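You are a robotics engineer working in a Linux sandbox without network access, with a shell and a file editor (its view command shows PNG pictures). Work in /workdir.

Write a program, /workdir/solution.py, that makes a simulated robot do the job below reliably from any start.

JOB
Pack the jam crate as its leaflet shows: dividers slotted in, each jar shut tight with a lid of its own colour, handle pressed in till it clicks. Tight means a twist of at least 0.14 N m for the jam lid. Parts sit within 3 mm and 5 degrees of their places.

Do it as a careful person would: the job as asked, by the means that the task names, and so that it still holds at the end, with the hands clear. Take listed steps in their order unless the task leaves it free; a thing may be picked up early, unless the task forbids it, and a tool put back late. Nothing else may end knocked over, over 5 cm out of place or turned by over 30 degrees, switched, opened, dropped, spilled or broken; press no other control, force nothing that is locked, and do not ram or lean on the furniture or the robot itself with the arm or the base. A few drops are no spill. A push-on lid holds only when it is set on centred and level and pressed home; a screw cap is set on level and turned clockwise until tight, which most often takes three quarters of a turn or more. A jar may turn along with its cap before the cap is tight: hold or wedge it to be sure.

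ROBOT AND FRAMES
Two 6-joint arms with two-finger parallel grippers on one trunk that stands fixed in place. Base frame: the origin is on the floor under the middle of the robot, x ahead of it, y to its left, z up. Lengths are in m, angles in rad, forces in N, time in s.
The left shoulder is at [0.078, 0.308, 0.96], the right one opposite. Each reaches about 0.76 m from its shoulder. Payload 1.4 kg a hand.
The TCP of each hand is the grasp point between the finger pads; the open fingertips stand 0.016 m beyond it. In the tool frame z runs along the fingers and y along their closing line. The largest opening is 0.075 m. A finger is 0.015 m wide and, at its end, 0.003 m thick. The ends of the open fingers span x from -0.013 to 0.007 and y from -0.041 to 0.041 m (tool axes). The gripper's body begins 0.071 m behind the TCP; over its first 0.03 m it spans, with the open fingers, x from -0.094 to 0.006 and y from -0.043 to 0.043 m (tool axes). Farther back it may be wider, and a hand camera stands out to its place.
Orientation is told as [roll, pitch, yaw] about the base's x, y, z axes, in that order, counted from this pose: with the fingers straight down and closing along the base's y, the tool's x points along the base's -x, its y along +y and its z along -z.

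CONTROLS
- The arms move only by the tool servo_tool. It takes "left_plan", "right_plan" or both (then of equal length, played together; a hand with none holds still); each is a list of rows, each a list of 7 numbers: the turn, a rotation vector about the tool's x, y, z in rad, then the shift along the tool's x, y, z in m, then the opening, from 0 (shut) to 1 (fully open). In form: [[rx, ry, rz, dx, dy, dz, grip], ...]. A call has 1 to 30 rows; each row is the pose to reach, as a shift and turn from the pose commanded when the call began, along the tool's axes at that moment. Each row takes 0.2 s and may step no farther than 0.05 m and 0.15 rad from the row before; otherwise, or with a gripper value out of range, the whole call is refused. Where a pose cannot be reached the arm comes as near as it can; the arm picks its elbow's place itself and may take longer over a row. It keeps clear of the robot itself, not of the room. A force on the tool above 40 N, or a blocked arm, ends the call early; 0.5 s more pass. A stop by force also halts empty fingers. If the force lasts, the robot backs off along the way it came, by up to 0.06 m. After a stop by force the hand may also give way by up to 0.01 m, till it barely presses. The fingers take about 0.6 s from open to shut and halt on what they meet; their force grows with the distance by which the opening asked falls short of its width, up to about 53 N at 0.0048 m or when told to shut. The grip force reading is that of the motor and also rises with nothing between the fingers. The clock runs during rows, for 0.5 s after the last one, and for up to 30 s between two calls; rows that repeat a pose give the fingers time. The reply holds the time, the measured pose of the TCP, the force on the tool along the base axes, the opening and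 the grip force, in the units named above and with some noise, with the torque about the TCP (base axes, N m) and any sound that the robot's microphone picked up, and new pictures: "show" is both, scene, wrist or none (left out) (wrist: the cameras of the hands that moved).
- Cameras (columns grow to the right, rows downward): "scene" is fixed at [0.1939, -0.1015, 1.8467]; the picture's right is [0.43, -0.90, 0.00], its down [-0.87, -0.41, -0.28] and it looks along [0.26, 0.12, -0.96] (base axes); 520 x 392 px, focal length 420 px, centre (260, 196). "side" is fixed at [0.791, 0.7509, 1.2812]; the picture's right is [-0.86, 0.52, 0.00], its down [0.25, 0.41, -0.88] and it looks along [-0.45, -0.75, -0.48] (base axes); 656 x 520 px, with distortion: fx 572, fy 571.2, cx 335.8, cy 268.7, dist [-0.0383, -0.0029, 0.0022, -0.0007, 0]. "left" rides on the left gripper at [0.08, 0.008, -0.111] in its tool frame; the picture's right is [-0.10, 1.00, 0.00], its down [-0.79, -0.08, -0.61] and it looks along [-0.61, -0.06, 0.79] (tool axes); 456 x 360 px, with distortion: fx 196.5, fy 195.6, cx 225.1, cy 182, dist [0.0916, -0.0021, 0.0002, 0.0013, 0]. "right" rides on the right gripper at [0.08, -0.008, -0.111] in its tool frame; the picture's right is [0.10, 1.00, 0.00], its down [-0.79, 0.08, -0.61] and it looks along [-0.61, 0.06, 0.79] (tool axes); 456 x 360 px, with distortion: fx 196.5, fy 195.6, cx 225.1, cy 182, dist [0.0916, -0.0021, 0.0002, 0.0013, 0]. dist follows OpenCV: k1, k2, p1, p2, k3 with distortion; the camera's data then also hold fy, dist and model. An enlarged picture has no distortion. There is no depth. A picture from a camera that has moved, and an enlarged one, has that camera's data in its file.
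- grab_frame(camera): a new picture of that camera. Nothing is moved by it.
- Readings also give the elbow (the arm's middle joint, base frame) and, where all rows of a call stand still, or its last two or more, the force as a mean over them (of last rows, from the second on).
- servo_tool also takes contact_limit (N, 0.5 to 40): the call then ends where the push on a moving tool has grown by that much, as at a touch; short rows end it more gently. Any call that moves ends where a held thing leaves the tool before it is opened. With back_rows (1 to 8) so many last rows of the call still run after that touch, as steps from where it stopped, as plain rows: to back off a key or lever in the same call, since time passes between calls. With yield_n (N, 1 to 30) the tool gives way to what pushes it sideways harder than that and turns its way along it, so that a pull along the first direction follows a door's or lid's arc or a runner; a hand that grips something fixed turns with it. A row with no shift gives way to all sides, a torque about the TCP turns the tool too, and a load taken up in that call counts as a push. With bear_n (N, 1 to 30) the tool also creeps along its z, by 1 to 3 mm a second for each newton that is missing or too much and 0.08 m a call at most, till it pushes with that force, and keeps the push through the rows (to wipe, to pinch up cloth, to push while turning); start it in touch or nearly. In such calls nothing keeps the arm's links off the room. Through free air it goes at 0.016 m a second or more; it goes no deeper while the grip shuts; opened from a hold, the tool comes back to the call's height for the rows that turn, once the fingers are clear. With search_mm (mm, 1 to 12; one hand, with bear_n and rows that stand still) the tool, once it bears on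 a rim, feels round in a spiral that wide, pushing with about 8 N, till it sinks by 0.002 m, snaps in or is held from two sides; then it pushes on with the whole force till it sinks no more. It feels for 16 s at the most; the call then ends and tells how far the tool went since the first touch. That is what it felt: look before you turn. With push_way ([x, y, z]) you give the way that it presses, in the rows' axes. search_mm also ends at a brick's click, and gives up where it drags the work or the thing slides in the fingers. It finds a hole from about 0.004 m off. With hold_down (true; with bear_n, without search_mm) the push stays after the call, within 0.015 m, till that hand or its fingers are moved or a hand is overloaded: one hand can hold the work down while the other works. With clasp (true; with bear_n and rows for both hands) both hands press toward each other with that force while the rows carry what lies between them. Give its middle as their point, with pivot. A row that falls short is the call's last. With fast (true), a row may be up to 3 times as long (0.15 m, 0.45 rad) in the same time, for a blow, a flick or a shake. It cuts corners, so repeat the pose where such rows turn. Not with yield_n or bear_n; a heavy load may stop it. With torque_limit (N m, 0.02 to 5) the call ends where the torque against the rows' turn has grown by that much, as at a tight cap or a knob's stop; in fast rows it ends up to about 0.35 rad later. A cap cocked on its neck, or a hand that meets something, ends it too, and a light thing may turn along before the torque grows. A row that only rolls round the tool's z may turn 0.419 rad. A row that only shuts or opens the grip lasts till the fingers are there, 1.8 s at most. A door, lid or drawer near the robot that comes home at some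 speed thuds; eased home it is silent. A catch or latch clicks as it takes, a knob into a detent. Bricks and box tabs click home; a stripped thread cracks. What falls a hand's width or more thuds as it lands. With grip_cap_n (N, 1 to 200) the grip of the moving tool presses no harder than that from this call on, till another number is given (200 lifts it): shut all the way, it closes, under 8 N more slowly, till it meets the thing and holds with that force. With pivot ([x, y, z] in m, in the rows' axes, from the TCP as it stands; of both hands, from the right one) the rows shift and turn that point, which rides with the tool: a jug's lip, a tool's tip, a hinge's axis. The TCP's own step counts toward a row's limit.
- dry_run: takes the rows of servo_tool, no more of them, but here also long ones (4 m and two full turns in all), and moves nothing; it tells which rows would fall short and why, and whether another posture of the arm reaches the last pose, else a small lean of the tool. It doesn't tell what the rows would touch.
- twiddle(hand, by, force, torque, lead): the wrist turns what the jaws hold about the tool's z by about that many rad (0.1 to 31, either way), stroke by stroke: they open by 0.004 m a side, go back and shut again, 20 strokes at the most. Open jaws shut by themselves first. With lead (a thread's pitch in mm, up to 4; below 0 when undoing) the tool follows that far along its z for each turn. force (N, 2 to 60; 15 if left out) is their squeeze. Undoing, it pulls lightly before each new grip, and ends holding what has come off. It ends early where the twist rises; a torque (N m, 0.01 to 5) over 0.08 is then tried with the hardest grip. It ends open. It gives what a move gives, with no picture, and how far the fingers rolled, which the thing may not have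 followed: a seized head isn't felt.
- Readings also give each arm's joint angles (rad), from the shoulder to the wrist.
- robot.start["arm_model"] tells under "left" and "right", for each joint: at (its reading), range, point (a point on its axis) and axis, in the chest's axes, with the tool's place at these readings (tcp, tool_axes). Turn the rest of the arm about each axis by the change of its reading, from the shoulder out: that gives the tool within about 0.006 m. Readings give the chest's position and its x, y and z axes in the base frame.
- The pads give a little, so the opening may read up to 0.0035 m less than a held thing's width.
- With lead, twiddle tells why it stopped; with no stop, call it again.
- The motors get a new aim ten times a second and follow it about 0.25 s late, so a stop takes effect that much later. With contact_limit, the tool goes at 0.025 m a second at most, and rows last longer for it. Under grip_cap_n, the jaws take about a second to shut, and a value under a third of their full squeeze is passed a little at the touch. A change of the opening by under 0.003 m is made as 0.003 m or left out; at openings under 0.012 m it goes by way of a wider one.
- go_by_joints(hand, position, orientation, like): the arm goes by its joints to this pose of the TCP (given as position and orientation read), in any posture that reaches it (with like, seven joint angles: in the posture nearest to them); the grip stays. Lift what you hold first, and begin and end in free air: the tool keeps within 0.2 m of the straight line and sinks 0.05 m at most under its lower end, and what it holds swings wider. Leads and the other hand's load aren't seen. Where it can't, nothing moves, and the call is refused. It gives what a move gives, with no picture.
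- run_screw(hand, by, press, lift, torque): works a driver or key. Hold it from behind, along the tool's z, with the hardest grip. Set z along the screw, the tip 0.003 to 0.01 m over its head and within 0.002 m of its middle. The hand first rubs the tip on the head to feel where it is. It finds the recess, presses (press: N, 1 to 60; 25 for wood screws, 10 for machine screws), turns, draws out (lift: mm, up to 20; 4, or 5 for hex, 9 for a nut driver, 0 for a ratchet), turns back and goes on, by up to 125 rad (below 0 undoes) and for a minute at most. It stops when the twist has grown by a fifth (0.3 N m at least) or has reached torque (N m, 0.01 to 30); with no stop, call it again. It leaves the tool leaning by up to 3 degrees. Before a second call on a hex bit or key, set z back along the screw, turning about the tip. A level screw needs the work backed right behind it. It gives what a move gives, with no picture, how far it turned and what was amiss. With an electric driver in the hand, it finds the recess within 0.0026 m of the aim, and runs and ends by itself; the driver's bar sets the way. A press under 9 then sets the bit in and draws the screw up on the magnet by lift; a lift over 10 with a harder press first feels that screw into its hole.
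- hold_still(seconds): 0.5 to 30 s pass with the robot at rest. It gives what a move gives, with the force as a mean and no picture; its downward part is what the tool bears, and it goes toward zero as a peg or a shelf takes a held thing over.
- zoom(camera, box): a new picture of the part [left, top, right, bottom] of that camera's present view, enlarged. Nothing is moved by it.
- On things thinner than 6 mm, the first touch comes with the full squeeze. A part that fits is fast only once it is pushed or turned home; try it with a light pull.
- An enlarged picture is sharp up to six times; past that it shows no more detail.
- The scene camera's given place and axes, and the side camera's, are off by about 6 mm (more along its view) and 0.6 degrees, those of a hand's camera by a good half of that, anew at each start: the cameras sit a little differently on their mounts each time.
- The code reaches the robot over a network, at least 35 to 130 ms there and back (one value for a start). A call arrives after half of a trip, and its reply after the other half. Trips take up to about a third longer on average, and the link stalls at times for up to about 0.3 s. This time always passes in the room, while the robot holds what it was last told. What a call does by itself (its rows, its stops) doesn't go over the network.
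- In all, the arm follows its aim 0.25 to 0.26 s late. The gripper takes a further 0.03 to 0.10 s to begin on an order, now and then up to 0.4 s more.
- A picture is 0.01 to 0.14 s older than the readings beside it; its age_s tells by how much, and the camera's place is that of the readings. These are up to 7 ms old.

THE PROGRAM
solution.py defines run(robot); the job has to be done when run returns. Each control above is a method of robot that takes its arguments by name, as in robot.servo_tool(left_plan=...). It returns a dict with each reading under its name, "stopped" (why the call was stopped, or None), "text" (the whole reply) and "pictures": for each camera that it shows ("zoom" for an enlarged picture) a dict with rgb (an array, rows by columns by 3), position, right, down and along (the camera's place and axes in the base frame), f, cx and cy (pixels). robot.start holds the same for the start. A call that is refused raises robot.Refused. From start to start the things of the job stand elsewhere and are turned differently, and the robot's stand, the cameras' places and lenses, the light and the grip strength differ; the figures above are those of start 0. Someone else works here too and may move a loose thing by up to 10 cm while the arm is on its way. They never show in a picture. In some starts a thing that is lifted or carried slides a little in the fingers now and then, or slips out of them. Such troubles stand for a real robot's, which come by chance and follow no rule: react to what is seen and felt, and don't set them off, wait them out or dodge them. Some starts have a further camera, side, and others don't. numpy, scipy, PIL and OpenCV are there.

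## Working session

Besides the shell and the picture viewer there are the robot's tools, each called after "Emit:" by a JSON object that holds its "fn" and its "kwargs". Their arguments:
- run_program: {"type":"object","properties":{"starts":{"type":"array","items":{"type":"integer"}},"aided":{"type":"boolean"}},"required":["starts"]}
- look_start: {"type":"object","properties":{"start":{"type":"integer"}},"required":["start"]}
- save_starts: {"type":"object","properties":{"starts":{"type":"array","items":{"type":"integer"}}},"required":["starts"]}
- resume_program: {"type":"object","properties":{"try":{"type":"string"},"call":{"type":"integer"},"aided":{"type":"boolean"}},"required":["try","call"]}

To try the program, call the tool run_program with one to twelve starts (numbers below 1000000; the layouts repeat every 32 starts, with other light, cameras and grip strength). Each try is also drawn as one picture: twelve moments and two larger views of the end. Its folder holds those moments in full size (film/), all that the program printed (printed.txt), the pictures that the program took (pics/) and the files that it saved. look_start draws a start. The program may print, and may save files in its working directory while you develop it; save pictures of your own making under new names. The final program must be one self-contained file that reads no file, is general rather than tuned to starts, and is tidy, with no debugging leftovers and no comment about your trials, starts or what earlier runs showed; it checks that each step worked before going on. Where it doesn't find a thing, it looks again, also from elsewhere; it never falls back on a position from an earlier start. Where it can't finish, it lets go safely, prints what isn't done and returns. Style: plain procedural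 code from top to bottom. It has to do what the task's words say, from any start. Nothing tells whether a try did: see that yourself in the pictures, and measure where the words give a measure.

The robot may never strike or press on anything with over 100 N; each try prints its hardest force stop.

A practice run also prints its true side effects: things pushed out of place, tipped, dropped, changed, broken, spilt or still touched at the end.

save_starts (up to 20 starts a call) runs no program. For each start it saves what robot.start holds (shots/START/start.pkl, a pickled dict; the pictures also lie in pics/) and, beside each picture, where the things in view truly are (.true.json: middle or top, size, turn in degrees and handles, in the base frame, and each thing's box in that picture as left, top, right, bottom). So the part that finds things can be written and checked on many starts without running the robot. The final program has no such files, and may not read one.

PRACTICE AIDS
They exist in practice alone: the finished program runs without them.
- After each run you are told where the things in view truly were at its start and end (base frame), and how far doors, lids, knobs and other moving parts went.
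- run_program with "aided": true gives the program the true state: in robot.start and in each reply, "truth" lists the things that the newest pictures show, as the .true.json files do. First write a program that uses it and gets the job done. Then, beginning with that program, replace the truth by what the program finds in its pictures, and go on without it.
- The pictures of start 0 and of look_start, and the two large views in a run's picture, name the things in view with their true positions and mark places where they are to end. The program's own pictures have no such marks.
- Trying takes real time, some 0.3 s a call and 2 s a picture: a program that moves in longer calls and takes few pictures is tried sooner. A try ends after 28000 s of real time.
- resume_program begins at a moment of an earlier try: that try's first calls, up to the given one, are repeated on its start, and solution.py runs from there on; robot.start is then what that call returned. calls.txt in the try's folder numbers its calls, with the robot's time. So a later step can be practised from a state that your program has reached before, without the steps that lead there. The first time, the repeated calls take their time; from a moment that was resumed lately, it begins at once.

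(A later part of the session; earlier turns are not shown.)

```bash
cd /workdir && cat src/a_base.py src/b_solids.py src/c_parts.py
```

```text
"""Packs the jam crate: dividers, jars, lids and handle, in the order of the leaflet.

Every part is found by fitting the edges of its model to camera pictures. The fits feed one
Kalman filter that holds the poses of the parts, the cameras and the hands' true poses.
Lengths are in m and angles in rad, unless a name or comment says mm.
"""
import functools
import itertools

import cv2
import numpy as np
from scipy.ndimage import median_filter
from scipy.spatial.transform import Rotation

MM = 0.001
DEG = np.pi / 180
TABLE_Z = 0.74
HANDS = ("left", "right")
UP = np.array([0.0, 0.0, 1.0])
FINGERS_DOWN = np.diag([-1.0, 1.0, -1.0])


# ---------------------------------------------------------------- poses

def unit(v):
    return v / np.maximum(np.linalg.norm(v, axis=-1, keepdims=True), 1e-12)


def wrap(angle, period=2 * np.pi):
    return (angle + period / 2) % period - period / 2


def turn(vector):
    return Rotation.from_rotvec(vector).as_matrix()


def pose(rotation=np.eye(3), position=(0, 0, 0)):
    matrix = np.zeros(np.broadcast_shapes(rotation.shape[:-2], np.shape(position)[:-1]) + (4, 4))
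    matrix[..., :3, :3], matrix[..., :3, 3], matrix[..., 3, 3] = rotation, position, 1
    return matrix


def shift(x=0.0, y=0.0, z=0.0):
    return pose(position=(x, y, z))


def upright(position, yaw=0.0):
    return pose(turn(yaw * UP), position)


def inverse(matrix):
    return pose(matrix[:3, :3].T, -matrix[:3, :3].T @ matrix[:3, 3])


def carry(matrix, points):
    """Points moved by a pose, or by each of many poses."""
    return points @ np.swapaxes(matrix[..., :3, :3], -1, -2) + (matrix[:3, 3] if matrix.ndim == 2 else matrix[:, None, :3, 3])


def from_twist(twist):
    return pose(turn(twist[..., :3]), twist[..., 3:])


def to_twist(matrix):
    return np.concatenate([Rotation.from_matrix(matrix[..., :3, :3]).as_rotvec(), matrix[..., :3, 3]], -1)


def adjoint(matrix):
    """Carries a small twist (turn, shift) from the frame of matrix into its parent frame."""
    rotation = matrix[:3, :3]
    return np.block([[rotation, np.zeros((3, 3))], [np.cross(matrix[:3, 3], rotation.T).T, rotation]])


def yaw_of(matrix):
    return np.arctan2(matrix[1, 0], matrix[0, 0])


def tilt_of(matrix):
    return np.arccos(np.clip(matrix[2, 2], -1, 1))


def tool_pose(position, yaw=0.0, pitch=0.0):
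    """The fingers point down, leaning by pitch toward the heading yaw; the camera trails behind."""
    return pose(turn(yaw * UP) @ turn([0, -pitch, 0]) @ FINGERS_DOWN, position)


# ---------------------------------------------------------------- models made of convex solids

def solid(rings, colour, crease=0.5, weight=1.0, opaque=True, spacing=6 * MM):
    """A convex solid lofted through rings of corners (mm), with sample points on its edges.

    An edge counts with weight where it is an outline, and with crease where both its faces show.
    """
    rings = np.array(rings, float) * MM
    ahead = np.roll(rings, -1, 1)
    middle = rings.mean((0, 1))
    along = ahead - rings
    sides = unit(np.cross(along[:-1] + along[1:], rings[1:] - rings[:-1]))
    cap = unit(np.cross(rings[0] - rings[0].mean(0), along[0]).sum(0))
    faces = np.concatenate([np.broadcast_to(cap, rings[:1].shape), sides, np.broadcast_to(cap, rings[:1].shape)])
    on_face = np.concatenate([rings[:1], rings[:-1], rings[-1:]])
    faces = faces * np.sign(((on_face - middle) * faces).sum(-1, keepdims=True))
    groups = [(rings, ahead, faces[:-1], faces[1:]), (rings[:-1], rings[1:], faces[1:-1], np.roll(faces[1:-1], 1, 1))]
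    start, end, first, second = (np.concatenate([g[k].reshape(-1, 3) for g in groups]) for k in range(4))
    counts = np.maximum(1, np.linalg.norm(end - start, axis=1) / spacing + 0.37).astype(int)
    edge = np.repeat(np.arange(len(counts)), counts)
    share = np.concatenate([(np.arange(n) + 0.5) / n for n in counts])[:, None]
    planes = np.c_[faces.reshape(-1, 3), (faces * on_face).sum(-1).ravel()]
    sharp = (first * second).sum(1)[edge] < 0.8
    return {"point": start[edge] + share * (end - start)[edge], "tangent": unit(end - start)[edge],
            "first": first[edge], "second": second[edge], "crease": crease * sharp,
            "weight": np.full(len(edge), weight), "colour": np.tile(np.log(np.add(colour, 15.0)), (len(edge), 1)),
            "planes": np.unique(planes.round(7), axis=0), "corners": rings.reshape(-1, 3), "opaque": opaque}


def moved(solids, matrix):
    """Copies of solids at another pose."""
    copies = []
    for part in solids:
        copy = dict(part, point=carry(matrix, part["point"]), corners=carry(matrix, part["corners"]))
        copy.update({key: part[key] @ matrix[:3, :3].T for key in ("tangent", "first", "second")})
        normals = part["planes"][:, :3] @ matrix[:3, :3].T
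        copies.append(dict(copy, planes=np.c_[normals, part["planes"][:, 3] + normals @ matrix[:3, 3]]))
    return copies


def depth_outside(part, points):
    """How far points lie outside a solid (below zero inside it)."""
    return (part["planes"][:, :3] @ points.T - part["planes"][:, 3:]).max(0)


def assemble(solids):
    """Joins solids to a model, leaving out the edges that are buried or lie in flush joints."""
    keys = ("point", "tangent", "first", "second", "crease", "weight", "colour")
    model = {key: np.concatenate([part[key] for part in solids]) for key in keys}
    first, second = model["first"], model["second"]
    owner = np.repeat(np.arange(len(solids)), [len(part["point"]) for part in solids])

    def filled(offset):
        probe = model["point"] + 0.1 * MM * offset
        return np.any([(depth_outside(part, probe) < 0) & (owner != k) & part["opaque"]
                       for k, part in enumerate(solids)], axis=0)

    past_first, past_second = (filled(unit(a - b * (a * b).sum(1, keepdims=True)) - 0.3 * b)
                               for a, b in ((second, first), (first, second)))
    beyond = filled(first + second)
    keep = (past_first == beyond) & ~past_second | (past_second == beyond) & ~past_first
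    model["hollow"] = beyond
    model = {key: value[keep] for key, value in model.items()}
    model["solids"] = solids
    model["corners"] = np.concatenate([part["corners"] for part in solids])
    return model


def slab(outline, axis, low, high, colour, **look):
    """A flat outline drawn out along an axis from low to high."""
    return solid([np.insert(np.array(outline, float), axis, level, axis=1) for level in (low, high)], colour, **look)


def block(xs, ys, zs, colour, **look):
    return slab([(xs[0], ys[0]), (xs[1], ys[0]), (xs[1], ys[1]), (xs[0], ys[1])], 2, *zs, colour, **look)


def circle(radius, count=40):
    angles = np.arange(count) * 2 * np.pi / count
    return radius * np.c_[np.cos(angles), np.sin(angles)]


def rounded_square(half, radius):
    angles = (np.arange(4)[:, None] + np.linspace(0, 1, 4)).ravel() * np.pi / 2
    centres = np.repeat([(1, 1), (-1, 1), (-1, -1), (1, -1)], 4, axis=0) * (half - radius)
    return centres + radius * np.c_[np.cos(angles), np.sin(angles)]


def stack(levels, colour, **look):
    """A solid through (outline, height) levels."""
    return solid([np.insert(outline, 2, height, axis=1) for outline, height in levels], colour, **look)


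def patch(outline, height, colour, **look):
    """A level patch of colour: so thin and so undercut that its whole border is an outline."""
    return stack([(outline * 0.01, height - 0.02), (outline, height)], colour, **look)


def ray_span(part, origins, directions):
    """Where rays enter and leave a solid; they miss it where the first exceeds the second."""
    normals, offsets = part["planes"][:, :3], part["planes"][:, 3]
    rate = directions @ normals.T
    reach = (offsets - origins @ normals.T) / np.where(np.abs(rate) < 1e-12, 1e-12, rate)
    return np.where(rate < 0, reach, -np.inf).max(-1), np.where(rate >= 0, reach, np.inf).min(-1)


# ---------------------------------------------------------------- the parts (models in mm, origin under the middle)

MAT, PINE, BIRCH, WALNUT = (85, 105, 145), (205, 160, 100), (215, 190, 130), (130, 80, 55)
GREY, STEEL, WHITE, BLACK = (125, 120, 100), (200, 200, 200), (240, 240, 240), (25, 25, 27)
JAMS = {"red": (170, 45, 50), "orange": (215, 125, 50), "purple": (75, 55, 75)}
CLOTHS = {"red": (190, 70, 75), "orange": (220, 150, 70), "purple": (125, 85, 160)}
FLOOR_Z, WALL_Z, SOCKET_Z = 4.7 * MM, 40 * MM, 33.8 * MM
DIVIDER_HEIGHT, JAR_HEIGHT, LID_HEIGHT, BAR_Z = 34 * MM, 66 * MM, 14 * MM, 108.2 * MM
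RACK_PLACES = {"short divider 1": shift(0, 80 * MM, 6 * MM), "short divider 2": shift(0, 40 * MM, 6 * MM),
               "long divider": shift(0, 0, 6 * MM), "handle": shift(0, -46 * MM, 6 * MM)}

JARS, LIDS = ([f"{kind} {colour} {number}" for colour in JAMS for number in (1, 2)] for kind in ("jar", "lid"))


def kind_of(name):
    """Names start with the kind of part; those of jars and lids go on with their colour."""
    return name.split()[0]


def colour_of(name):
    return name.split()[1]


def crate_solids():
    solids = [block((-90.6, 90.6), (-62.5, 62.5), (0, 4), PINE)]
    steel = {"colour": STEEL, "crease": 0.3, "weight": 0.5}
    for s in (1, -1):
        solids += [block((-90.6, 90.6), (s * 57.4, s * 62.5), (4, 40), PINE),
                   block((s * 85.6, s * 90.6), (-57.4, 57.4), (4, 40), PINE),
                   block((s * 98.1, s * 100.6), (-13, 13), (12, 33.8), **steel)]
        solids += [block(xs, (s * 55.4, s * 57.4), (4, 40), PINE)
                   for xs in ((-85.6, -30.85), (-26.15, 26.15), (30.85, 85.6))]
        for t in (1, -1):
            solids += [block((s * 83.6, s * 85.6), (t * 2.35, t * 55.4), (4, 40), PINE),
                       block((s * 90.6, s * 98.1), (t * 10.5, t * 13), (12, 33.8), **steel)]
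    return solids


def short_divider_solids():
    wing = np.array([(2.45, 0), (53.95, 0), (56.7, 2.75), (56.7, 34), (3.95, 34), (2.45, 31)])
    return [slab(wing * (s, 1), 1, -2, 2, BIRCH) for s in (1, -1)] + [block((-2.45, 2.45), (-2, 2), (0, 16.5), BIRCH)]


def long_divider_solids():
    wing = np.array([(30.95, 0), (82.25, 0), (85, 2.75), (85, 34), (30.95, 34)])
    solids = [block((-26.05, 26.05), (-2, 2), (0, 34), BIRCH)]
    for s in (1, -1):
        solids += [slab(wing * (s, 1), 1, -2, 2, BIRCH), block((s * 26.05, s * 30.95), (-2, 2), (17.5, 34), BIRCH)]
    return solids


def handle_solids():
    legs = [block((s * 91.6, s * 97.1), (-9.8, 9.8), (0, 120), WALNUT) for s in (1, -1)]
    return legs + [slab(circle(6.9, 24) + (0, BAR_Z / MM), 0, -91.6, 91.6, WALNUT)]


def rack_solids():
    solids = [block((-49.8, 49.8), (-16, 96), (0, 6), GREY), block((-104, 104), (-61.6, -16), (0, 6), GREY)]
    for s in (1, -1):
        solids += [block((-34.8, 34.8), (y + s * 2.3, y + s * 8.3), (6, 16), GREY) for y in (0, 40, 80)]
        solids += [block((x - 5.8, x + 5.8), (s * 10.3 - 46, s * 15.6 - 46), (6, 16.5), GREY) for x in (-94.35, 94.35)]
    return solids


def jar_solids(colour):
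    jam, filling, glass = np.array(JAMS[colour]), rounded_square(22.85, 8.5), rounded_square(24.9, 8.9)
    return [stack([(filling * 0.995, 5.8), (filling * 0.995, 45.9)], 0.8 * jam + 0.1 * np.array(MAT), crease=0, weight=0.5),
            patch(filling, 46.2, 1.15 * jam + 15, spacing=3 * MM),
            stack([(glass, 2), (glass, 42)], MAT, crease=0, weight=0.3, opaque=False),
            stack([(glass, 0), (glass, 48), (0.75 * glass, 52)], MAT, crease=0, weight=0, opaque=False),
            stack([(circle(16.9), 52), (circle(16.9), 65.7)], (150, 150, 150), crease=0, weight=0),
            patch(circle(17), 66, WHITE), patch(circle(15.1), 66.2, 0.5 * jam + 40)]


def lid_solids(colour):
    cloth = np.array(CLOTHS[colour])
    return [stack([(circle(19.85), 0.3), (circle(19.85), 13.2)], 0.7 * cloth ** 2 / cloth.max(), crease=0),
            patch(circle(19.35), 14, 0.7 * cloth + 70, weight=0.7)]


def finger_solids(opening):
    """Both fingers in the tool's frame, their pads that far (m) apart."""
    sections = ((16, 3.1, -7.3, 5.1, 0.45), (-12.1, 7.7, -26.1, 5.8, 0), (-32, 15.9, -44, 6, 0), (-55, 25.4, -94, 6, 0))
    rings = np.array([[(front, inner, z), (front, outer, z), (back, 3, z), (back, inner, z)]
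                      for z, outer, back, front, inner in sections]) + (0, opening / MM / 2, 0)
    return [solid(rings[k:k + 2] * (1, s, 1), BLACK, crease=0, weight=weight, spacing=2 * MM)
            for s in (1, -1) for k, weight in enumerate((1, 1, 0))]


def solids_of(name):
    kind = kind_of(name)
    if kind in ("jar", "lid"):
        return (jar_solids if kind == "jar" else lid_solids)(colour_of(name))
    return {"crate": crate_solids, "rack": rack_solids, "handle": handle_solids,
            "short": short_divider_solids, "long": long_divider_solids}[kind]()
```

```bash
cd /workdir && cat src/d_fit.py src/e_arm.py src/f_filter.py
```

```text
# ---------------------------------------------------------------- fitting a model's edges to a picture

def project(view, points):
    """Pixel places of points given in the camera's frame."""
    return points[..., :2] / np.maximum(points[..., 2:], 1e-4) * view["f"] + view["centre"]


def sample(image, places):
    places = places.astype(np.float32)
    return cv2.remap(image, places[..., 0], places[..., 1], cv2.INTER_LINEAR, borderMode=cv2.BORDER_REPLICATE)


def visible_edges(view, model, placed, others):
    """The edge points of a model that show, each with the change of colour expected across it.

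    placed is the model's pose in the camera's frame, others lists (model, pose) of the things around.
    """
    eye = inverse(placed)[:3, 3]
    ray = model["point"] - eye
    front, back = (ray * model["first"]).sum(1) < 0, (ray * model["second"]).sum(1) < 0
    outline = (front != back) & ~model["hollow"]
    weight = np.where(outline, model["weight"], model["crease"]) * (front | back)
    points = carry(placed, model["point"])
    places = project(view, points)
    inside = ((places > 4) & (places < np.array(view["image"].shape[1::-1]) - 5)).all(1)
    index = np.flatnonzero((weight > 0) & inside & (points[:, 2] > 0.02))
    outward = unit(model["first"] + model["second"])[index]
    behind = np.tile(np.log(np.add(MAT, 15.0)), (len(index), 1))
    nearest = np.full(len(index), np.inf)
    seen = np.ones(len(index), bool)
    probe = carry(placed, model["point"][index] + 0.3 * MM * outward)
    for thing, where in [(model, placed)] + others:
        to_thing = inverse(where)
        for part in thing["solids"]:
            box = project(view, carry(where, part["corners"]))
            near = np.flatnonzero(((places[index] > box.min(0) - 6) & (places[index] < box.max(0) + 6)).all(1))
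            if not part["opaque"] or not len(near):
                continue
            for offset in [0.0] if thing is model else [0.0, 1.5 * MM, -1.5 * MM]:
                rays = (probe[near] + offset * outward[near] @ placed[:3, :3].T) @ where[:3, :3]
                enter, leave = ray_span(part, to_thing[:3, 3], rays)
                hit = (enter < leave) & (leave > 0)
                seen[near] &= ~(hit & (enter < (0.993 if thing is model else 0.97)))
                closer = near[hit & (enter < nearest[near]) & (offset == 0)]
                nearest[closer], behind[closer] = enter[np.searchsorted(near, closer)], part["colour"][0]
    contrast = (behind - model["colour"][index]) * outline[index, None]
    contrast = contrast - 0.7 * contrast.mean(1, keepdims=True)
    signed = np.linalg.norm(contrast, axis=1) > 0.2
    weight = np.where(signed, weight[index], np.minimum(weight[index], 0.5))
    return index[seen], (unit(contrast) * signed[:, None])[seen], weight[seen]


def edge_candidates(view, places, normals, cues, reach):
    """Offsets (px) and strengths of the likeliest picture edges along each normal."""
    steps = np.arange(-reach - 2, reach + 3)
    line = places[:, None] + steps[:, None] * normals[:, None]
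    sideways = 1.5 * normals[:, None, ::-1] * [-1, 1]
    strips = [sample(view["image"], line + k * sideways) for k in (-1, 0, 1)]
    profile = sum(strips) / 3
    slope = np.linalg.norm(profile[:, 2:] - profile[:, :-2], axis=2)
    before, here, after = slope[:, :-2], slope[:, 1:-1], slope[:, 2:]
    askew = np.linalg.norm(strips[2] - strips[0], axis=2)[:, 2:-2]
    jump = np.log((profile[:, 4:] + 15) / (profile[:, :-4] + 15))
    strength = np.where(cues.any(1)[:, None], (jump * cues[:, None]).sum(2) / 0.16, np.linalg.norm(jump, axis=2) / 0.25)
    strength = np.tanh(strength - 0.2) * ((here >= before) & (here > after) & (here > askew) & (here > 4))
    offsets = steps[2:-2] + 0.5 * (before - after) / np.minimum(before - 2 * here + after, -1e-6)
    best = np.argsort(-strength, axis=1)[:, :3 + reach // 8]
    return np.take_along_axis(offsets, best, 1), np.take_along_axis(strength, best, 1).clip(0)


def edge_equations(view, model, placed, index):
    """Pixel places and outward normals of edge points, and how a twist of the model moves them."""
    points = model["point"][index]
    seen = carry(placed, points)
    places = project(view, seen)
    tangent = unit(project(view, carry(placed, points + 1e-4 * model["tangent"][index])) - places)
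    normals = tangent[:, ::-1] * [-1, 1]
    pull = np.c_[normals, -(normals * seen[:, :2]).sum(1) / seen[:, 2]] * view["f"] / seen[:, 2:] @ placed[:3, :3]
    sign = np.where((pull * (model["first"] + model["second"])[index]).sum(1) < 0, -1.0, 1.0)[:, None]
    return places, normals * sign, np.c_[np.cross(points, pull), pull] * sign


def best_match(rows, offsets, strengths, trust, starts, widths, origin):
    """Robust least squares from many starts at once; origin is where the prior is centred."""
    states = starts
    for width in widths:
        error = offsets - (states @ rows.T)[..., None]
        match = strengths * np.exp(-0.5 * (error / width) ** 2)
        chosen = match.argmax(2)[..., None]
        weights = np.take_along_axis(match, chosen, 2)[..., 0] * trust
        error = np.take_along_axis(error, chosen, 2)[..., 0]
        scores = weights.sum(1) - 0.5 * ((states - origin) ** 2).sum(1)
        weighted = rows.T * (weights / max(1.0, width / 2) ** 2)[:, None]
        information = weighted @ rows
        states = states + np.linalg.solve(information + np.eye(6), weighted @ error[..., None] - (states - origin)[..., None])[..., 0]
    best = scores.argmax()
    return states[best], information[best], weights[best]


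def fit_model(view, model, placed, covariance, others):
    """Fits a model whose pose in the camera's frame is known up to a twist of that covariance.

    Returns the twist found, its information matrix and the share of the edges that agree with it.
    """
    values, vectors = np.linalg.eigh(covariance)
    basis = vectors * np.sqrt(values.clip(1e-12))
    random = np.random.default_rng(0)
    state = np.zeros(6)
    for spread in (1.0, 0.4, 0.1, 0.0):
        now = placed @ from_twist(basis @ state)
        index, cues, weight = visible_edges(view, model, now, others)
        if len(index) < 8:
            return np.zeros(6), np.zeros((6, 6)), 0.0
        places, normals, rows = edge_equations(view, model, now, index)
        rows = rows @ basis
        doubt = spread * np.percentile(np.linalg.norm(rows, axis=1), 80)
        offsets, strengths = edge_candidates(view, places, normals, cues, int(min(4 + 3 * doubt, 70)))
        fine = max(1.0, 0.25 * MM * view["f"] / np.median(carry(now, model["point"][index])[:, 2]))
        starts = random.normal(size=(int(min(1 + 25 * doubt, 160)), 6)) * spread
        starts[0] = 0
        widths = np.geomspace(max(fine, doubt / 2.5), fine * (1 + spread), 9)
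        trust = weight / fine ** 2 * min(0.5, 50 / weight.sum())
        step, information, agreed = best_match(rows, offsets, strengths, trust, starts, widths, -state)
        state = state + step
    to_state = np.linalg.inv(basis)
    return basis @ state, to_state.T @ information @ to_state, agreed.sum() / trust.sum()




# ---------------------------------------------------------------- the arms' kinematics

ARM_FOOT = {"left": shift(0.06, 0.3, 0.96), "right": shift(0.06, -0.3, 0.96)}
JOINT_POINTS = np.array([[0, 0, 0], [0.02, 0, 0], [0.02, 0, 0.264], [0.265, 0, 0.324], [0.265, 0, 0.25], [0.265, 0, 0.25]])
JOINT_AXES = np.eye(3)[[2, 1, 1, 1, 0, 2]]
WRIST_TO_TCP = np.array([0.044, 0, 0.1663])
PAD = np.array([-1, 0, 9]) * MM
JOINT_LOW = np.array([-2.5, -1.54, -1.33, -3.1, -1.53, -2.06])
JOINT_HIGH = np.array([2.5, 2.06, 1.48, -0.035, 1.53, 2.06])


def arm_pose(joints):
    """The tool's pose over the arm's foot, for one set of joint angles or many."""
    frame = np.eye(4)
    for angle, point, axis in zip(joints.T, JOINT_POINTS, JOINT_AXES):
        rotation = turn(np.multiply.outer(angle, axis))
        frame = frame @ pose(rotation, point - rotation @ point)
    return frame @ pose(FINGERS_DOWN, JOINT_POINTS[5] + FINGERS_DOWN @ WRIST_TO_TCP)


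def arm_jacobian(joints):
    """The tool's pose, and the twist that each joint gives it."""
    tools = arm_pose(joints + 1e-5 * np.eye(7, 6, -1))
    return tools[0], to_twist(inverse(tools[0]) @ tools[1:]).T / 1e-5


def arm_joints(tools):
    """Joint angles for one tool pose or many; out of reach, the elbow's angle passes its limit."""
    wrist = tools[..., :3, 3] - tools[..., :3, :3] @ WRIST_TO_TCP
    swing = np.arctan2(wrist[..., 1], wrist[..., 0])
    local = np.swapaxes(turn(swing[..., None] * UP), -1, -2) @ tools[..., :3, :3] @ FINGERS_DOWN
    lean = np.arctan2(local[..., 0, 2], local[..., 2, 2])
    roll = -np.arcsin(local[..., 1, 2].clip(-1, 1))
    spin = np.arctan2(local[..., 1, 0], local[..., 1, 1])
    upper, fore, drop = np.linalg.norm(np.diff(JOINT_POINTS[1:5], axis=0), axis=1)
    out = np.hypot(wrist[..., 0], wrist[..., 1]) + drop * np.sin(lean) - JOINT_POINTS[1, 0]
    high = wrist[..., 2] + drop * np.cos(lean)
    cosine = (out ** 2 + high ** 2 - upper ** 2 - fore ** 2) / (2 * upper * fore)
    bend = np.arccos(cosine.clip(-1, 1)) - np.maximum(cosine - 1, 0)
    shoulder = np.arctan2(out, high) - np.arctan2(fore * np.sin(bend), upper + fore * np.cos(bend))
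    elbow = bend - np.arctan2(*(JOINT_POINTS[3] - JOINT_POINTS[2])[::2])
    return np.stack([swing, shoulder, elbow, lean - shoulder - elbow, roll, spin], -1)
# ---------------------------------------------------------------- what is known: a tree of frames under one Kalman filter

frames = {}
models = {}
readings = {}
notes = {}
covariance = np.zeros((180, 180))
HAND_DRIFT = np.array([0.4 * DEG, 0.5 * DEG, 0.3 * DEG, 2 * MM, 2 * MM, 2 * MM])


def spread(tilt, yaw, level, height):
    """Standard deviations of a pose, from degrees and mm."""
    return np.array([tilt * DEG, tilt * DEG, yaw * DEG, level * MM, level * MM, height * MM])


def locate(name):
    """A frame's pose in the base frame, and the twist that each of the filter's states gives it."""
    if name is None:
        return np.eye(4), np.zeros((6, len(covariance)))
    frame = frames[name]
    above, effect = locate(frame["parent"])
    local, own = arm_jacobian(frame["read"] + frame["offsets"]) if "offsets" in frame else (frame["pose"], np.eye(6))
    effect = adjoint(inverse(local)) @ effect
    effect[:, frame["slot"]] = own
    return above @ local, effect


def relative(name, base):
    (matrix, effect), (base_matrix, base_effect) = locate(name), locate(base)
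    matrix = inverse(base_matrix) @ matrix
    return matrix, effect - adjoint(inverse(matrix)) @ base_effect


def place(name, base=None):
    return relative(name, base)[0]


def loosen(name, doubt):
    """Lets a frame have moved by about this twist: along the base axes or, for a held part, the tool's axes at its pads."""
    slot, parent = frames[name]["slot"], frames[name]["parent"]
    axes = np.kron(np.eye(2), place(name)[:3, :3].T)
    if parent in HANDS and name in models:
        axes = adjoint(place(parent, name) @ shift(*PAD))
    covariance[slot, slot] += axes * doubt ** 2 @ axes.T


def set_frame(name, parent, local, doubt):
    """Starts the estimate of a frame afresh."""
    frame = frames.setdefault(name, {"slot": slice(6 * len(frames), 6 * len(frames) + 6)})
    frame.update(parent=parent, pose=local)
    covariance[frame["slot"]] = covariance[:, frame["slot"]] = 0
    loosen(name, doubt)


def attach(name, parent):
    """From now on the frame rides with another parent."""
    local, effect = relative(name, parent)
    frames[name].update(parent=parent, pose=local)
    covariance[frames[name]["slot"]] = effect @ covariance
    covariance[:, frames[name]["slot"]] = covariance @ effect.T


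def lay_down(name, parent, local, doubt):
    """A frame comes to rest on a level support: only the errors of its level place and its yaw carry over."""
    attach(name, parent)
    frames[name]["pose"] = local
    slot, axes = frames[name]["slot"], np.kron(np.eye(2), place(name)[:3, :3].T)
    level = axes * (0, 0, 1, 1, 1, 0) @ axes.T
    covariance[slot] = level @ covariance[slot]
    covariance[:, slot] = covariance[:, slot] @ level.T
    loosen(name, doubt)


def correct(effect, information, pull, final=True):
    """Takes in a measured twist, given as its information matrix and that matrix times the twist."""
    shared = covariance @ effect.T
    gain = shared @ np.linalg.inv(np.eye(len(effect)) + information @ effect @ shared)
    change = gain @ pull
    for frame in frames.values():
        if "offsets" in frame:
            frame["offsets"] = frame["offsets"] + change[frame["slot"]]
        else:
            frame["pose"] = frame["pose"] @ from_twist(change[frame["slot"]])
    if final:
        covariance[:] -= gain @ information @ shared.T
        covariance[:] = (covariance + covariance.T) / 2


def on_table():
    return [name for name in models if frames[name]["parent"] is None]


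def riding_on(parent):
    return [name for name in models if frames[name]["parent"] == parent]


def root_of(name):
    """The thing on the table that a part stands in, or the part itself."""
    return name if frames[name]["parent"] is None else root_of(frames[name]["parent"])


def note_tool(hand, tool):
    """Takes in a tool pose as the motors read it; the hand's own error changes as the arm moves."""
    arm, frame = frames[hand + " joints"], frames[hand]
    joints = arm_joints(inverse(ARM_FOOT[hand]) @ tool)
    kept = np.exp(-0.5 * np.linalg.norm(joints - arm["read"]))
    arm["read"] = joints
    frame["pose"] = from_twist(kept * to_twist(frame["pose"]))
    covariance[frame["slot"]] *= kept
    covariance[:, frame["slot"]] *= kept
    covariance[frame["slot"], frame["slot"]] += np.diag((1 - kept ** 2) * HAND_DRIFT ** 2)


def read_tool(reply, hand):
    rotation = Rotation.from_euler("xyz", reply[hand + "_orientation"]).as_matrix()
    return pose(rotation @ FINGERS_DOWN, reply[hand + "_position"])


def note(reply):
    """Takes in the readings of a move and hands the reply on."""
    readings.update(reply)
    for hand in HANDS:
        note_tool(hand, read_tool(reply, hand))
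    return reply


def camera_pose(picture):
    left, _, right = np.linalg.svd(np.transpose([picture[axis] for axis in ("right", "down", "along")]))
    return pose(left @ right, picture["position"])


def set_up_frames(start):
    for table in (frames, models, readings, notes):
        table.clear()
    readings.update(start)
    notes.update({hand + " opening": start[hand + "_grip_width"] for hand in HANDS})
    notes.update(racked=list(RACK_PLACES), slotted={}, done=[], moved=[], labels={}, turned={},
                 purple_end=np.array([1, -1, 0]))
    for camera, picture in start["pictures"].items():
        if camera in HANDS:
            tool = read_tool(start, camera)
            mount = inverse(tool) @ camera_pose(picture)
            set_frame(camera + " foot", None, ARM_FOOT[camera], spread(1.5, 1.5, 6, 6))
            set_frame(camera + " joints", camera + " foot", np.eye(4), np.full(6, 2.5 * DEG))
            frames[camera + " joints"].update(read=arm_joints(inverse(ARM_FOOT[camera]) @ tool), offsets=np.zeros(6))
            set_frame(camera, camera + " joints", np.eye(4), HAND_DRIFT)
            set_frame(camera + " camera", camera, mount, spread(0.3, 0.3, 3, 3))
            frames[camera + " camera"].update(mount=mount, lens=picture)
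        else:
            set_frame(camera + " camera", None, camera_pose(picture), spread(0.6, 0.6, 6, 12))
            frames[camera + " camera"].update(lens=picture)
```

```bash
cd /workdir && cat src/g_look.py
```

```text
# ---------------------------------------------------------------- looking

LEAST_FIT = {"crate": 0.42, "lid": 0.25}
JAR_SPIN = 12 * DEG
GRID = 3 * MM
SPOTS = np.stack(np.meshgrid(np.arange(0.18, 0.76, GRID), np.arange(-0.58, 0.44, GRID), [TABLE_Z], indexing="ij"), -1)[:, :, 0]


def take_view(robot, camera, points=SPOTS[::20, ::20].reshape(-1, 3)):
    """An enlarged picture around points of the base frame, or None where they are out of sight."""
    frame = frames[camera + " camera"]
    lens = frame["lens"]
    size = np.array(lens["rgb"].shape[1::-1], float)
    seen = carry(inverse(place(camera + " camera")), points)
    flat = (seen[:, :2] / np.maximum(seen[:, 2:], 0.02)).clip(-2, 2)
    flat *= 1 + lens.get("dist", [0])[0] * (flat ** 2).sum(1, keepdims=True)
    pixels = (flat * lens["f"] + (lens["cx"], lens["cy"])).clip(0, size)
    if np.ptp(pixels, axis=0).min() < 1:
        return None
    half = size / 2 * np.clip(1.1 * (np.ptp(pixels, axis=0) / size).max(), 1 / 6, 1)
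    middle = np.clip((pixels.min(0) + pixels.max(0)) / 2, half, size - half)
    box = np.r_[middle - half, middle + half].round()
    picture = robot.zoom(camera=camera, box=[int(side) for side in box])["pictures"]["zoom"]
    if camera in HANDS:
        note_tool(camera, camera_pose(picture) @ inverse(frame["mount"]))
    return {"camera": camera + " camera", "image": cv2.GaussianBlur(np.asarray(picture["rgb"], np.float32), (0, 0), 0.7),
            "f": picture["f"], "centre": np.array([picture["cx"], picture["cy"]]) - 0.5}


def model_of(name):
    if name in HANDS:
        return assemble(finger_solids(readings[name + "_grip_width"]))
    return models[name]


def view_of(robot, camera, name, margin=4 * MM):
    """An enlarged picture of where a thing may be."""
    effect = relative(name, camera + " camera")[1]
    margin += 2.5 * np.sqrt(np.diag(effect @ covariance @ effect.T)[3:].max())
    points = carry(place(name), model_of(name)["point"])
    return take_view(robot, camera, np.concatenate([points + margin * way for way in np.r_[np.eye(3), -np.eye(3)]]))


def fit_view(view, name, least):
    """Fits a thing to a picture and, from the quality least on, takes the fit in. Returns its quality."""
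    model = model_of(name)
    middle, size = model["point"].mean(0), model["point"].std(0).max() * 1.5
    for last in (False, True):
        placed, effect = relative(name, view["camera"])
        sight = middle - inverse(placed)[:3, 3]
        blur = max(0.15 * MM, 0.5 * np.linalg.norm(sight) / view["f"])
        bias = np.diag(np.repeat([blur / size, blur], 3) ** 2)
        bias[3:, 3:] += np.outer(sight, sight) * (0.7 * blur / size) ** 2
        bias = adjoint(shift(*middle)) @ bias @ adjoint(shift(*middle)).T
        prior = 2 * effect @ covariance @ effect.T + 4 * bias
        others = [(model_of(other), place(other, view["camera"])) for other in [*models, *HANDS] if other != name]
        twist, information, quality = fit_model(view, model, placed, prior, others)
        if quality < least:
            return quality
        final = last or np.linalg.norm(twist[3:]) + size * np.linalg.norm(twist[:3]) < 4 * MM
        damping = np.linalg.inv(np.eye(6) + information @ bias)
        correct(effect, damping @ information, damping @ (information + np.linalg.inv(prior)) @ twist, final)
        if final:
            return quality


def recognise(view, name, slip=None):
    """Whether a picture shows a thing where it should be or, if that fits clearly better, moved by about slip."""
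    if view is None:
        return False
    least = LEAST_FIT.get(kind_of(name), 0.33)
    if slip is not None:
        better, before = max(least, fit_view(view, name, np.inf) + 0.08), covariance.copy()
        loosen(name, slip)
        covariance[frames[name]["slot"], frames[name]["slot"]][2, 2] += JAR_SPIN ** 2 * (name in JARS)
        if fit_view(view, name, better) >= better:
            say("SLIPPED", name)  #DEV
            return True
        covariance[:] = before
    return fit_view(view, name, least) >= least


def measure(robot, camera, name, slip=None):
    """Looks at a thing. Returns whether it is there."""
    return recognise(view_of(robot, camera, name, 4 * MM if slip is None else 8 * MM), name, slip)


def colours_at(view, points):
    """The picture's colours at rows of points of the base frame; grey where they are out of the picture."""
    places = project(view, carry(inverse(place(view["camera"])), points))
    shown = ((places > 0) & (places < view["image"].shape[1::-1])).all(-1, keepdims=True)
    return np.where(shown, sample(view["image"], places), 128.0)


def top_colour(view, where, height):
    """The colour of a lid's top or of the jam in a jar's mouth, and whether it is checked."""
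    rings = np.array([np.insert(circle(radius * MM), 2, height, axis=1) for radius in (2, 4, 6, 8, 10)])
    colours = colours_at(view, carry(where, rings))
    red, green, blue = np.median(colours, axis=(0, 1))
    logs = np.log(colours[2:] + 15)
    pattern = np.median(np.abs(np.roll(logs, 3, 1) - 2 * logs + np.roll(logs, -3, 1)).max(2))
    say("pattern %.2f" % pattern, height)  #DEV
    name = "purple" if red < 1.1 * blue else "orange" if green - blue > 0.2 * (red - blue) else "red"
    return name, pattern > 0.18


def read_labels(view, name):
    """Tells a jar's labelled sides by their print and turns its frame's y toward them. Returns whether it had to."""
    across, high = np.meshgrid(np.arange(-17, 18), np.arange(15, 35))
    face = np.stack([across, np.full(across.shape, -25), high], -1) * MM
    for quarter in range(4):
        side = place(name) @ upright((0, 0, 0), quarter * np.pi / 2)
        facing = -unit(carry(inverse(side), place(view["camera"])[:3, 3]) - face.mean((0, 1)))[1]
        green = np.log(colours_at(view, carry(side, face))[..., 1] + 15)
        detail = np.abs(green[:, 6:] - 2 * green[:, 3:-3] + green[:, :-6]).mean()
        notes["labels"][name] += (-1) ** quarter * np.clip((detail - 0.085) / 0.03, -1, 1) * np.clip((facing - 0.03) / 0.07, 0, 1)
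    say("labels", name, "%.2f" % notes["labels"][name])  #DEV
    if notes["labels"][name] >= 0:
        return False
    quarter_turn, slot = upright((0, 0, 0), np.pi / 2), frames[name]["slot"]
    notes["labels"][name] *= -1
    frames[name]["pose"] = frames[name]["pose"] @ quarter_turn
    covariance[slot] = adjoint(quarter_turn).T @ covariance[slot]
    covariance[:, slot] = covariance[:, slot] @ adjoint(quarter_turn)
    return True


# ---------------------------------------------------------------- maps of the table, and finding things on it

def mat_map(view):
    """For each spot of the table's grid, how much it looks like bare mat (0 to 1)."""
    logs = np.log(cv2.blur(colours_at(view, SPOTS), (2, 2)) + 5)
    blueness = logs[..., 1:] - logs[..., :1]
    bluish = (blueness > (0.05, 0.2)).all(-1)
    usual = np.median(blueness[bluish], axis=0) if bluish.any() else 1.0
    return (2.5 * (blueness / usual).min(-1) - 0.7).clip(0, 1).astype(np.float32)


def find_mat(view):
    """The mat's lowest and highest x and y."""
    pieces, stats = cv2.connectedComponentsWithStats((mat_map(view) > 0.7).astype(np.uint8))[1:3]
    mat = pieces == 1 + stats[1:, cv2.CC_STAT_AREA].argmax()
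    rows, columns = (np.flatnonzero(mat.sum(axis) > least)[[0, -1]] for axis, least in ((1, 60), (0, 12)))
    return SPOTS[rows, columns, :2]


def on_mat(points, margin):
    low, high = notes["mat"]
    return ((points[..., :2] > low + margin) & (points[..., :2] < high - margin)).all(-1)


def bare_map(view):
    """Like mat_map; off the mat, a spot is bare where it looks like the rest of its row."""
    logs = np.log(cv2.blur(colours_at(view, SPOTS), (2, 2)) + 5)
    tint = logs - 0.8 * logs.mean(-1, keepdims=True)
    plain = (1.5 - np.linalg.norm(tint - median_filter(tint, (1, 61, 1)), axis=2) / 0.08).clip(0, 1)
    return np.maximum(mat_map(view), plain * ~on_mat(SPOTS, 8 * MM)).astype(np.float32)


def silhouette(solids, where, eye):
    """The spots of the table's grid that solids hide from an eye."""
    mask = np.zeros(SPOTS.shape[:2], np.uint8)
    for part in solids:
        rays = carry(where, part["corners"]) - eye
        cells = (eye + rays * (TABLE_Z - eye[2]) / np.minimum(rays[:, 2:], -0.01) - SPOTS[0, 0])[:, 1::-1] / GRID
        cv2.fillConvexPoly(mask, cv2.convexHull((8 * cells).round().astype(np.int32)), 1, shift=3)
    return mask


def disc(cells):
    return cv2.getStructuringElement(cv2.MORPH_ELLIPSE, (2 * cells + 1, 2 * cells + 1))


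def distance_to(mask):
    return GRID * cv2.distanceTransform((mask == 0).astype(np.uint8), cv2.DIST_L2, 5).clip(0, 1000)


def map_value(grid, points):
    """What a map of the table holds under points of the base frame."""
    cells = ((points[..., :2] - SPOTS[0, 0, :2]) / GRID).round().astype(int).clip(0, np.array(grid.shape) - 1)
    return grid[cells[..., 0], cells[..., 1]]


def map_strangers(view):
    """Notes how far each spot lies from anything on the mat that is not a known part."""
    eye = place(view["camera"])[:3, 3]
    known = np.any([silhouette(models[name]["solids"], place(name), eye) for name in models] + [SPOTS[..., 2] < 0], axis=0)
    strange = (mat_map(view) < 0.5) & on_mat(SPOTS, 10 * MM) & (distance_to(known) > 10 * MM)
    notes["room"] = distance_to(cv2.morphologyEx(strange.astype(np.uint8), cv2.MORPH_OPEN, np.ones((2, 2))))


def undisturbed(robot):
    """Whether no bare mat shows where a thing should stand."""
    bare, eye = mat_map(take_view(robot, "scene")) > 0.8, place("scene camera")[:3, 3]
    cores = [cv2.erode(silhouette(models[name]["solids"], place(name), eye), np.ones((5, 5))) > 0 for name in on_table()]
    say("bare", {n: round(float(bare[c].mean()), 2) for n, c in zip(on_table(), cores) if bare[c].mean() > 0.03})  #DEV
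    return all(bare[core].sum() <= 0.2 * core.sum() for core in cores)


def search(view, solids, rests):
    """Poses on the table, best first, at which the solids' outline matches what covers the table."""
    bare, eye = bare_map(view), place(view["camera"])[:3, 3]
    middle = np.array(bare.shape) // 2
    scores = np.zeros((len(rests), *bare.shape), np.float32)
    for rows, columns in itertools.product(*(np.array_split(np.arange(n), 1 + n // 70) for n in bare.shape)):
        tile = np.ix_(rows, columns)
        for score, rest in zip(scores, rests):
            inside = silhouette(solids, shift(*SPOTS[tuple(middle)]) @ rest, eye + SPOTS[tuple(middle)] - SPOTS[tile].mean((0, 1)))
            border = cv2.dilate(inside, disc(4)) - cv2.dilate(inside, disc(1))
            left, top, width, height = cv2.boundingRect(np.r_[np.argwhere(border), [middle]][:, ::-1].astype(np.int32))
            kernel = (border / max(1, border.sum()) - inside / max(1, inside.sum()))[top:top + height, left:left + width]
            score[tile] = cv2.filter2D(bare, -1, kernel, anchor=(int(middle[1] - left), int(middle[0] - top)),
                                       borderType=cv2.BORDER_CONSTANT)[tile]
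    best = scores.max(0) * on_mat(SPOTS, -25 * MM)
    peaks = np.argwhere((best == cv2.dilate(best, np.ones((13, 13)))) & (best > 0.3))
    return [shift(*SPOTS[row, column]) @ rests[scores[:, row, column].argmax()]
            for row, column in sorted(peaks, key=lambda peak: -best[tuple(peak)])]


def build_model(name):
    """The rack's model includes the parts that still stand in it, the crate's the dividers that are home."""
    inside = {"rack": {part: RACK_PLACES[part] for part in notes["racked"]}, "crate": notes["slotted"]}.get(name, {})
    return assemble(solids_of(name) + [piece for part, where in inside.items() for piece in moved(solids_of(part), where)])


def rests_of(kind):
    """The poses in which a kind of part is looked for."""
    yaws = {"crate": range(0, 180, 5), "rack": range(-40, 41, 5), "jar": range(0, 90, 15), "lid": [0]}[kind]
    return [upright((0, 0, 0), yaw * DEG) for yaw in yaws]


def occupied(point):
    """Whether a point lies within the ground plan of a thing that is known."""
    for name in on_table():
        local, corners = carry(inverse(place(name)), point)[:2], models[name]["corners"][:, :2]
        if (local > corners.min(0)).all() and (local < corners.max(0)).all():
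            return True
    return False


def identify(robot, camera, where, names):
    """Takes a close look at a likely pose, and enters the one of these like things that it shows."""
    kind = kind_of(names[0])
    corners = carry(where, build_model(names[0])["corners"])
    view = take_view(robot, camera, np.r_[corners + 10 * MM, corners - 10 * MM])
    if view is not None and kind in ("jar", "lid"):
        colour, checked = top_colour(view, where, LID_HEIGHT if kind == "lid" else 58 * MM)
        names = [name for name in names if colour_of(name) == colour and (checked or kind == "jar")]
    if view is None or not names:
        return
    if kind == "crate" and where[:3, 0] @ notes["purple_end"] < 0:
        where = where @ upright((0, 0, 0), np.pi)
    name = names[0]
    models[name] = build_model(name)
    set_frame(name, view["camera"], inverse(place(view["camera"])) @ where, np.zeros(6))
    lay_down(name, None, where, spread(0.1, {"jar": 15, "lid": 0}.get(kind, 4), 5, 0.1))
    if not recognise(view, name):
        del models[name]
    elif kind == "jar":
        notes["labels"][name] = 0.0
        read_labels(view, name)


def missing():
    needed = ["crate", "rack", *JARS, *LIDS]
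    return [name for name in needed if name not in models and name not in notes["done"]]


def find_in_view(robot, view):
    """Looks over as much of the table as a view shows for the things that are missing."""
    camera = kind_of(view["camera"])
    for kind in dict.fromkeys(map(kind_of, missing())):
        wanted = [name for name in missing() if kind_of(name) == kind]
        solids, tries = build_model(wanted[0])["solids"], len(wanted) + 12
        for part in riding_on(wanted[0]):
            solids += moved(models[part]["solids"], frames[part]["pose"])
        before = place(view["camera"])
        for where in search(view, solids, rests_of(kind)):
            where[:2, 3] = carry(place(view["camera"]) @ inverse(before), where[:3, 3])[:2]
            if wanted and tries and not occupied(where[:3, 3]):
                identify(robot, camera, where, wanted)
                wanted, tries = [name for name in wanted if name not in models], tries - 1
```

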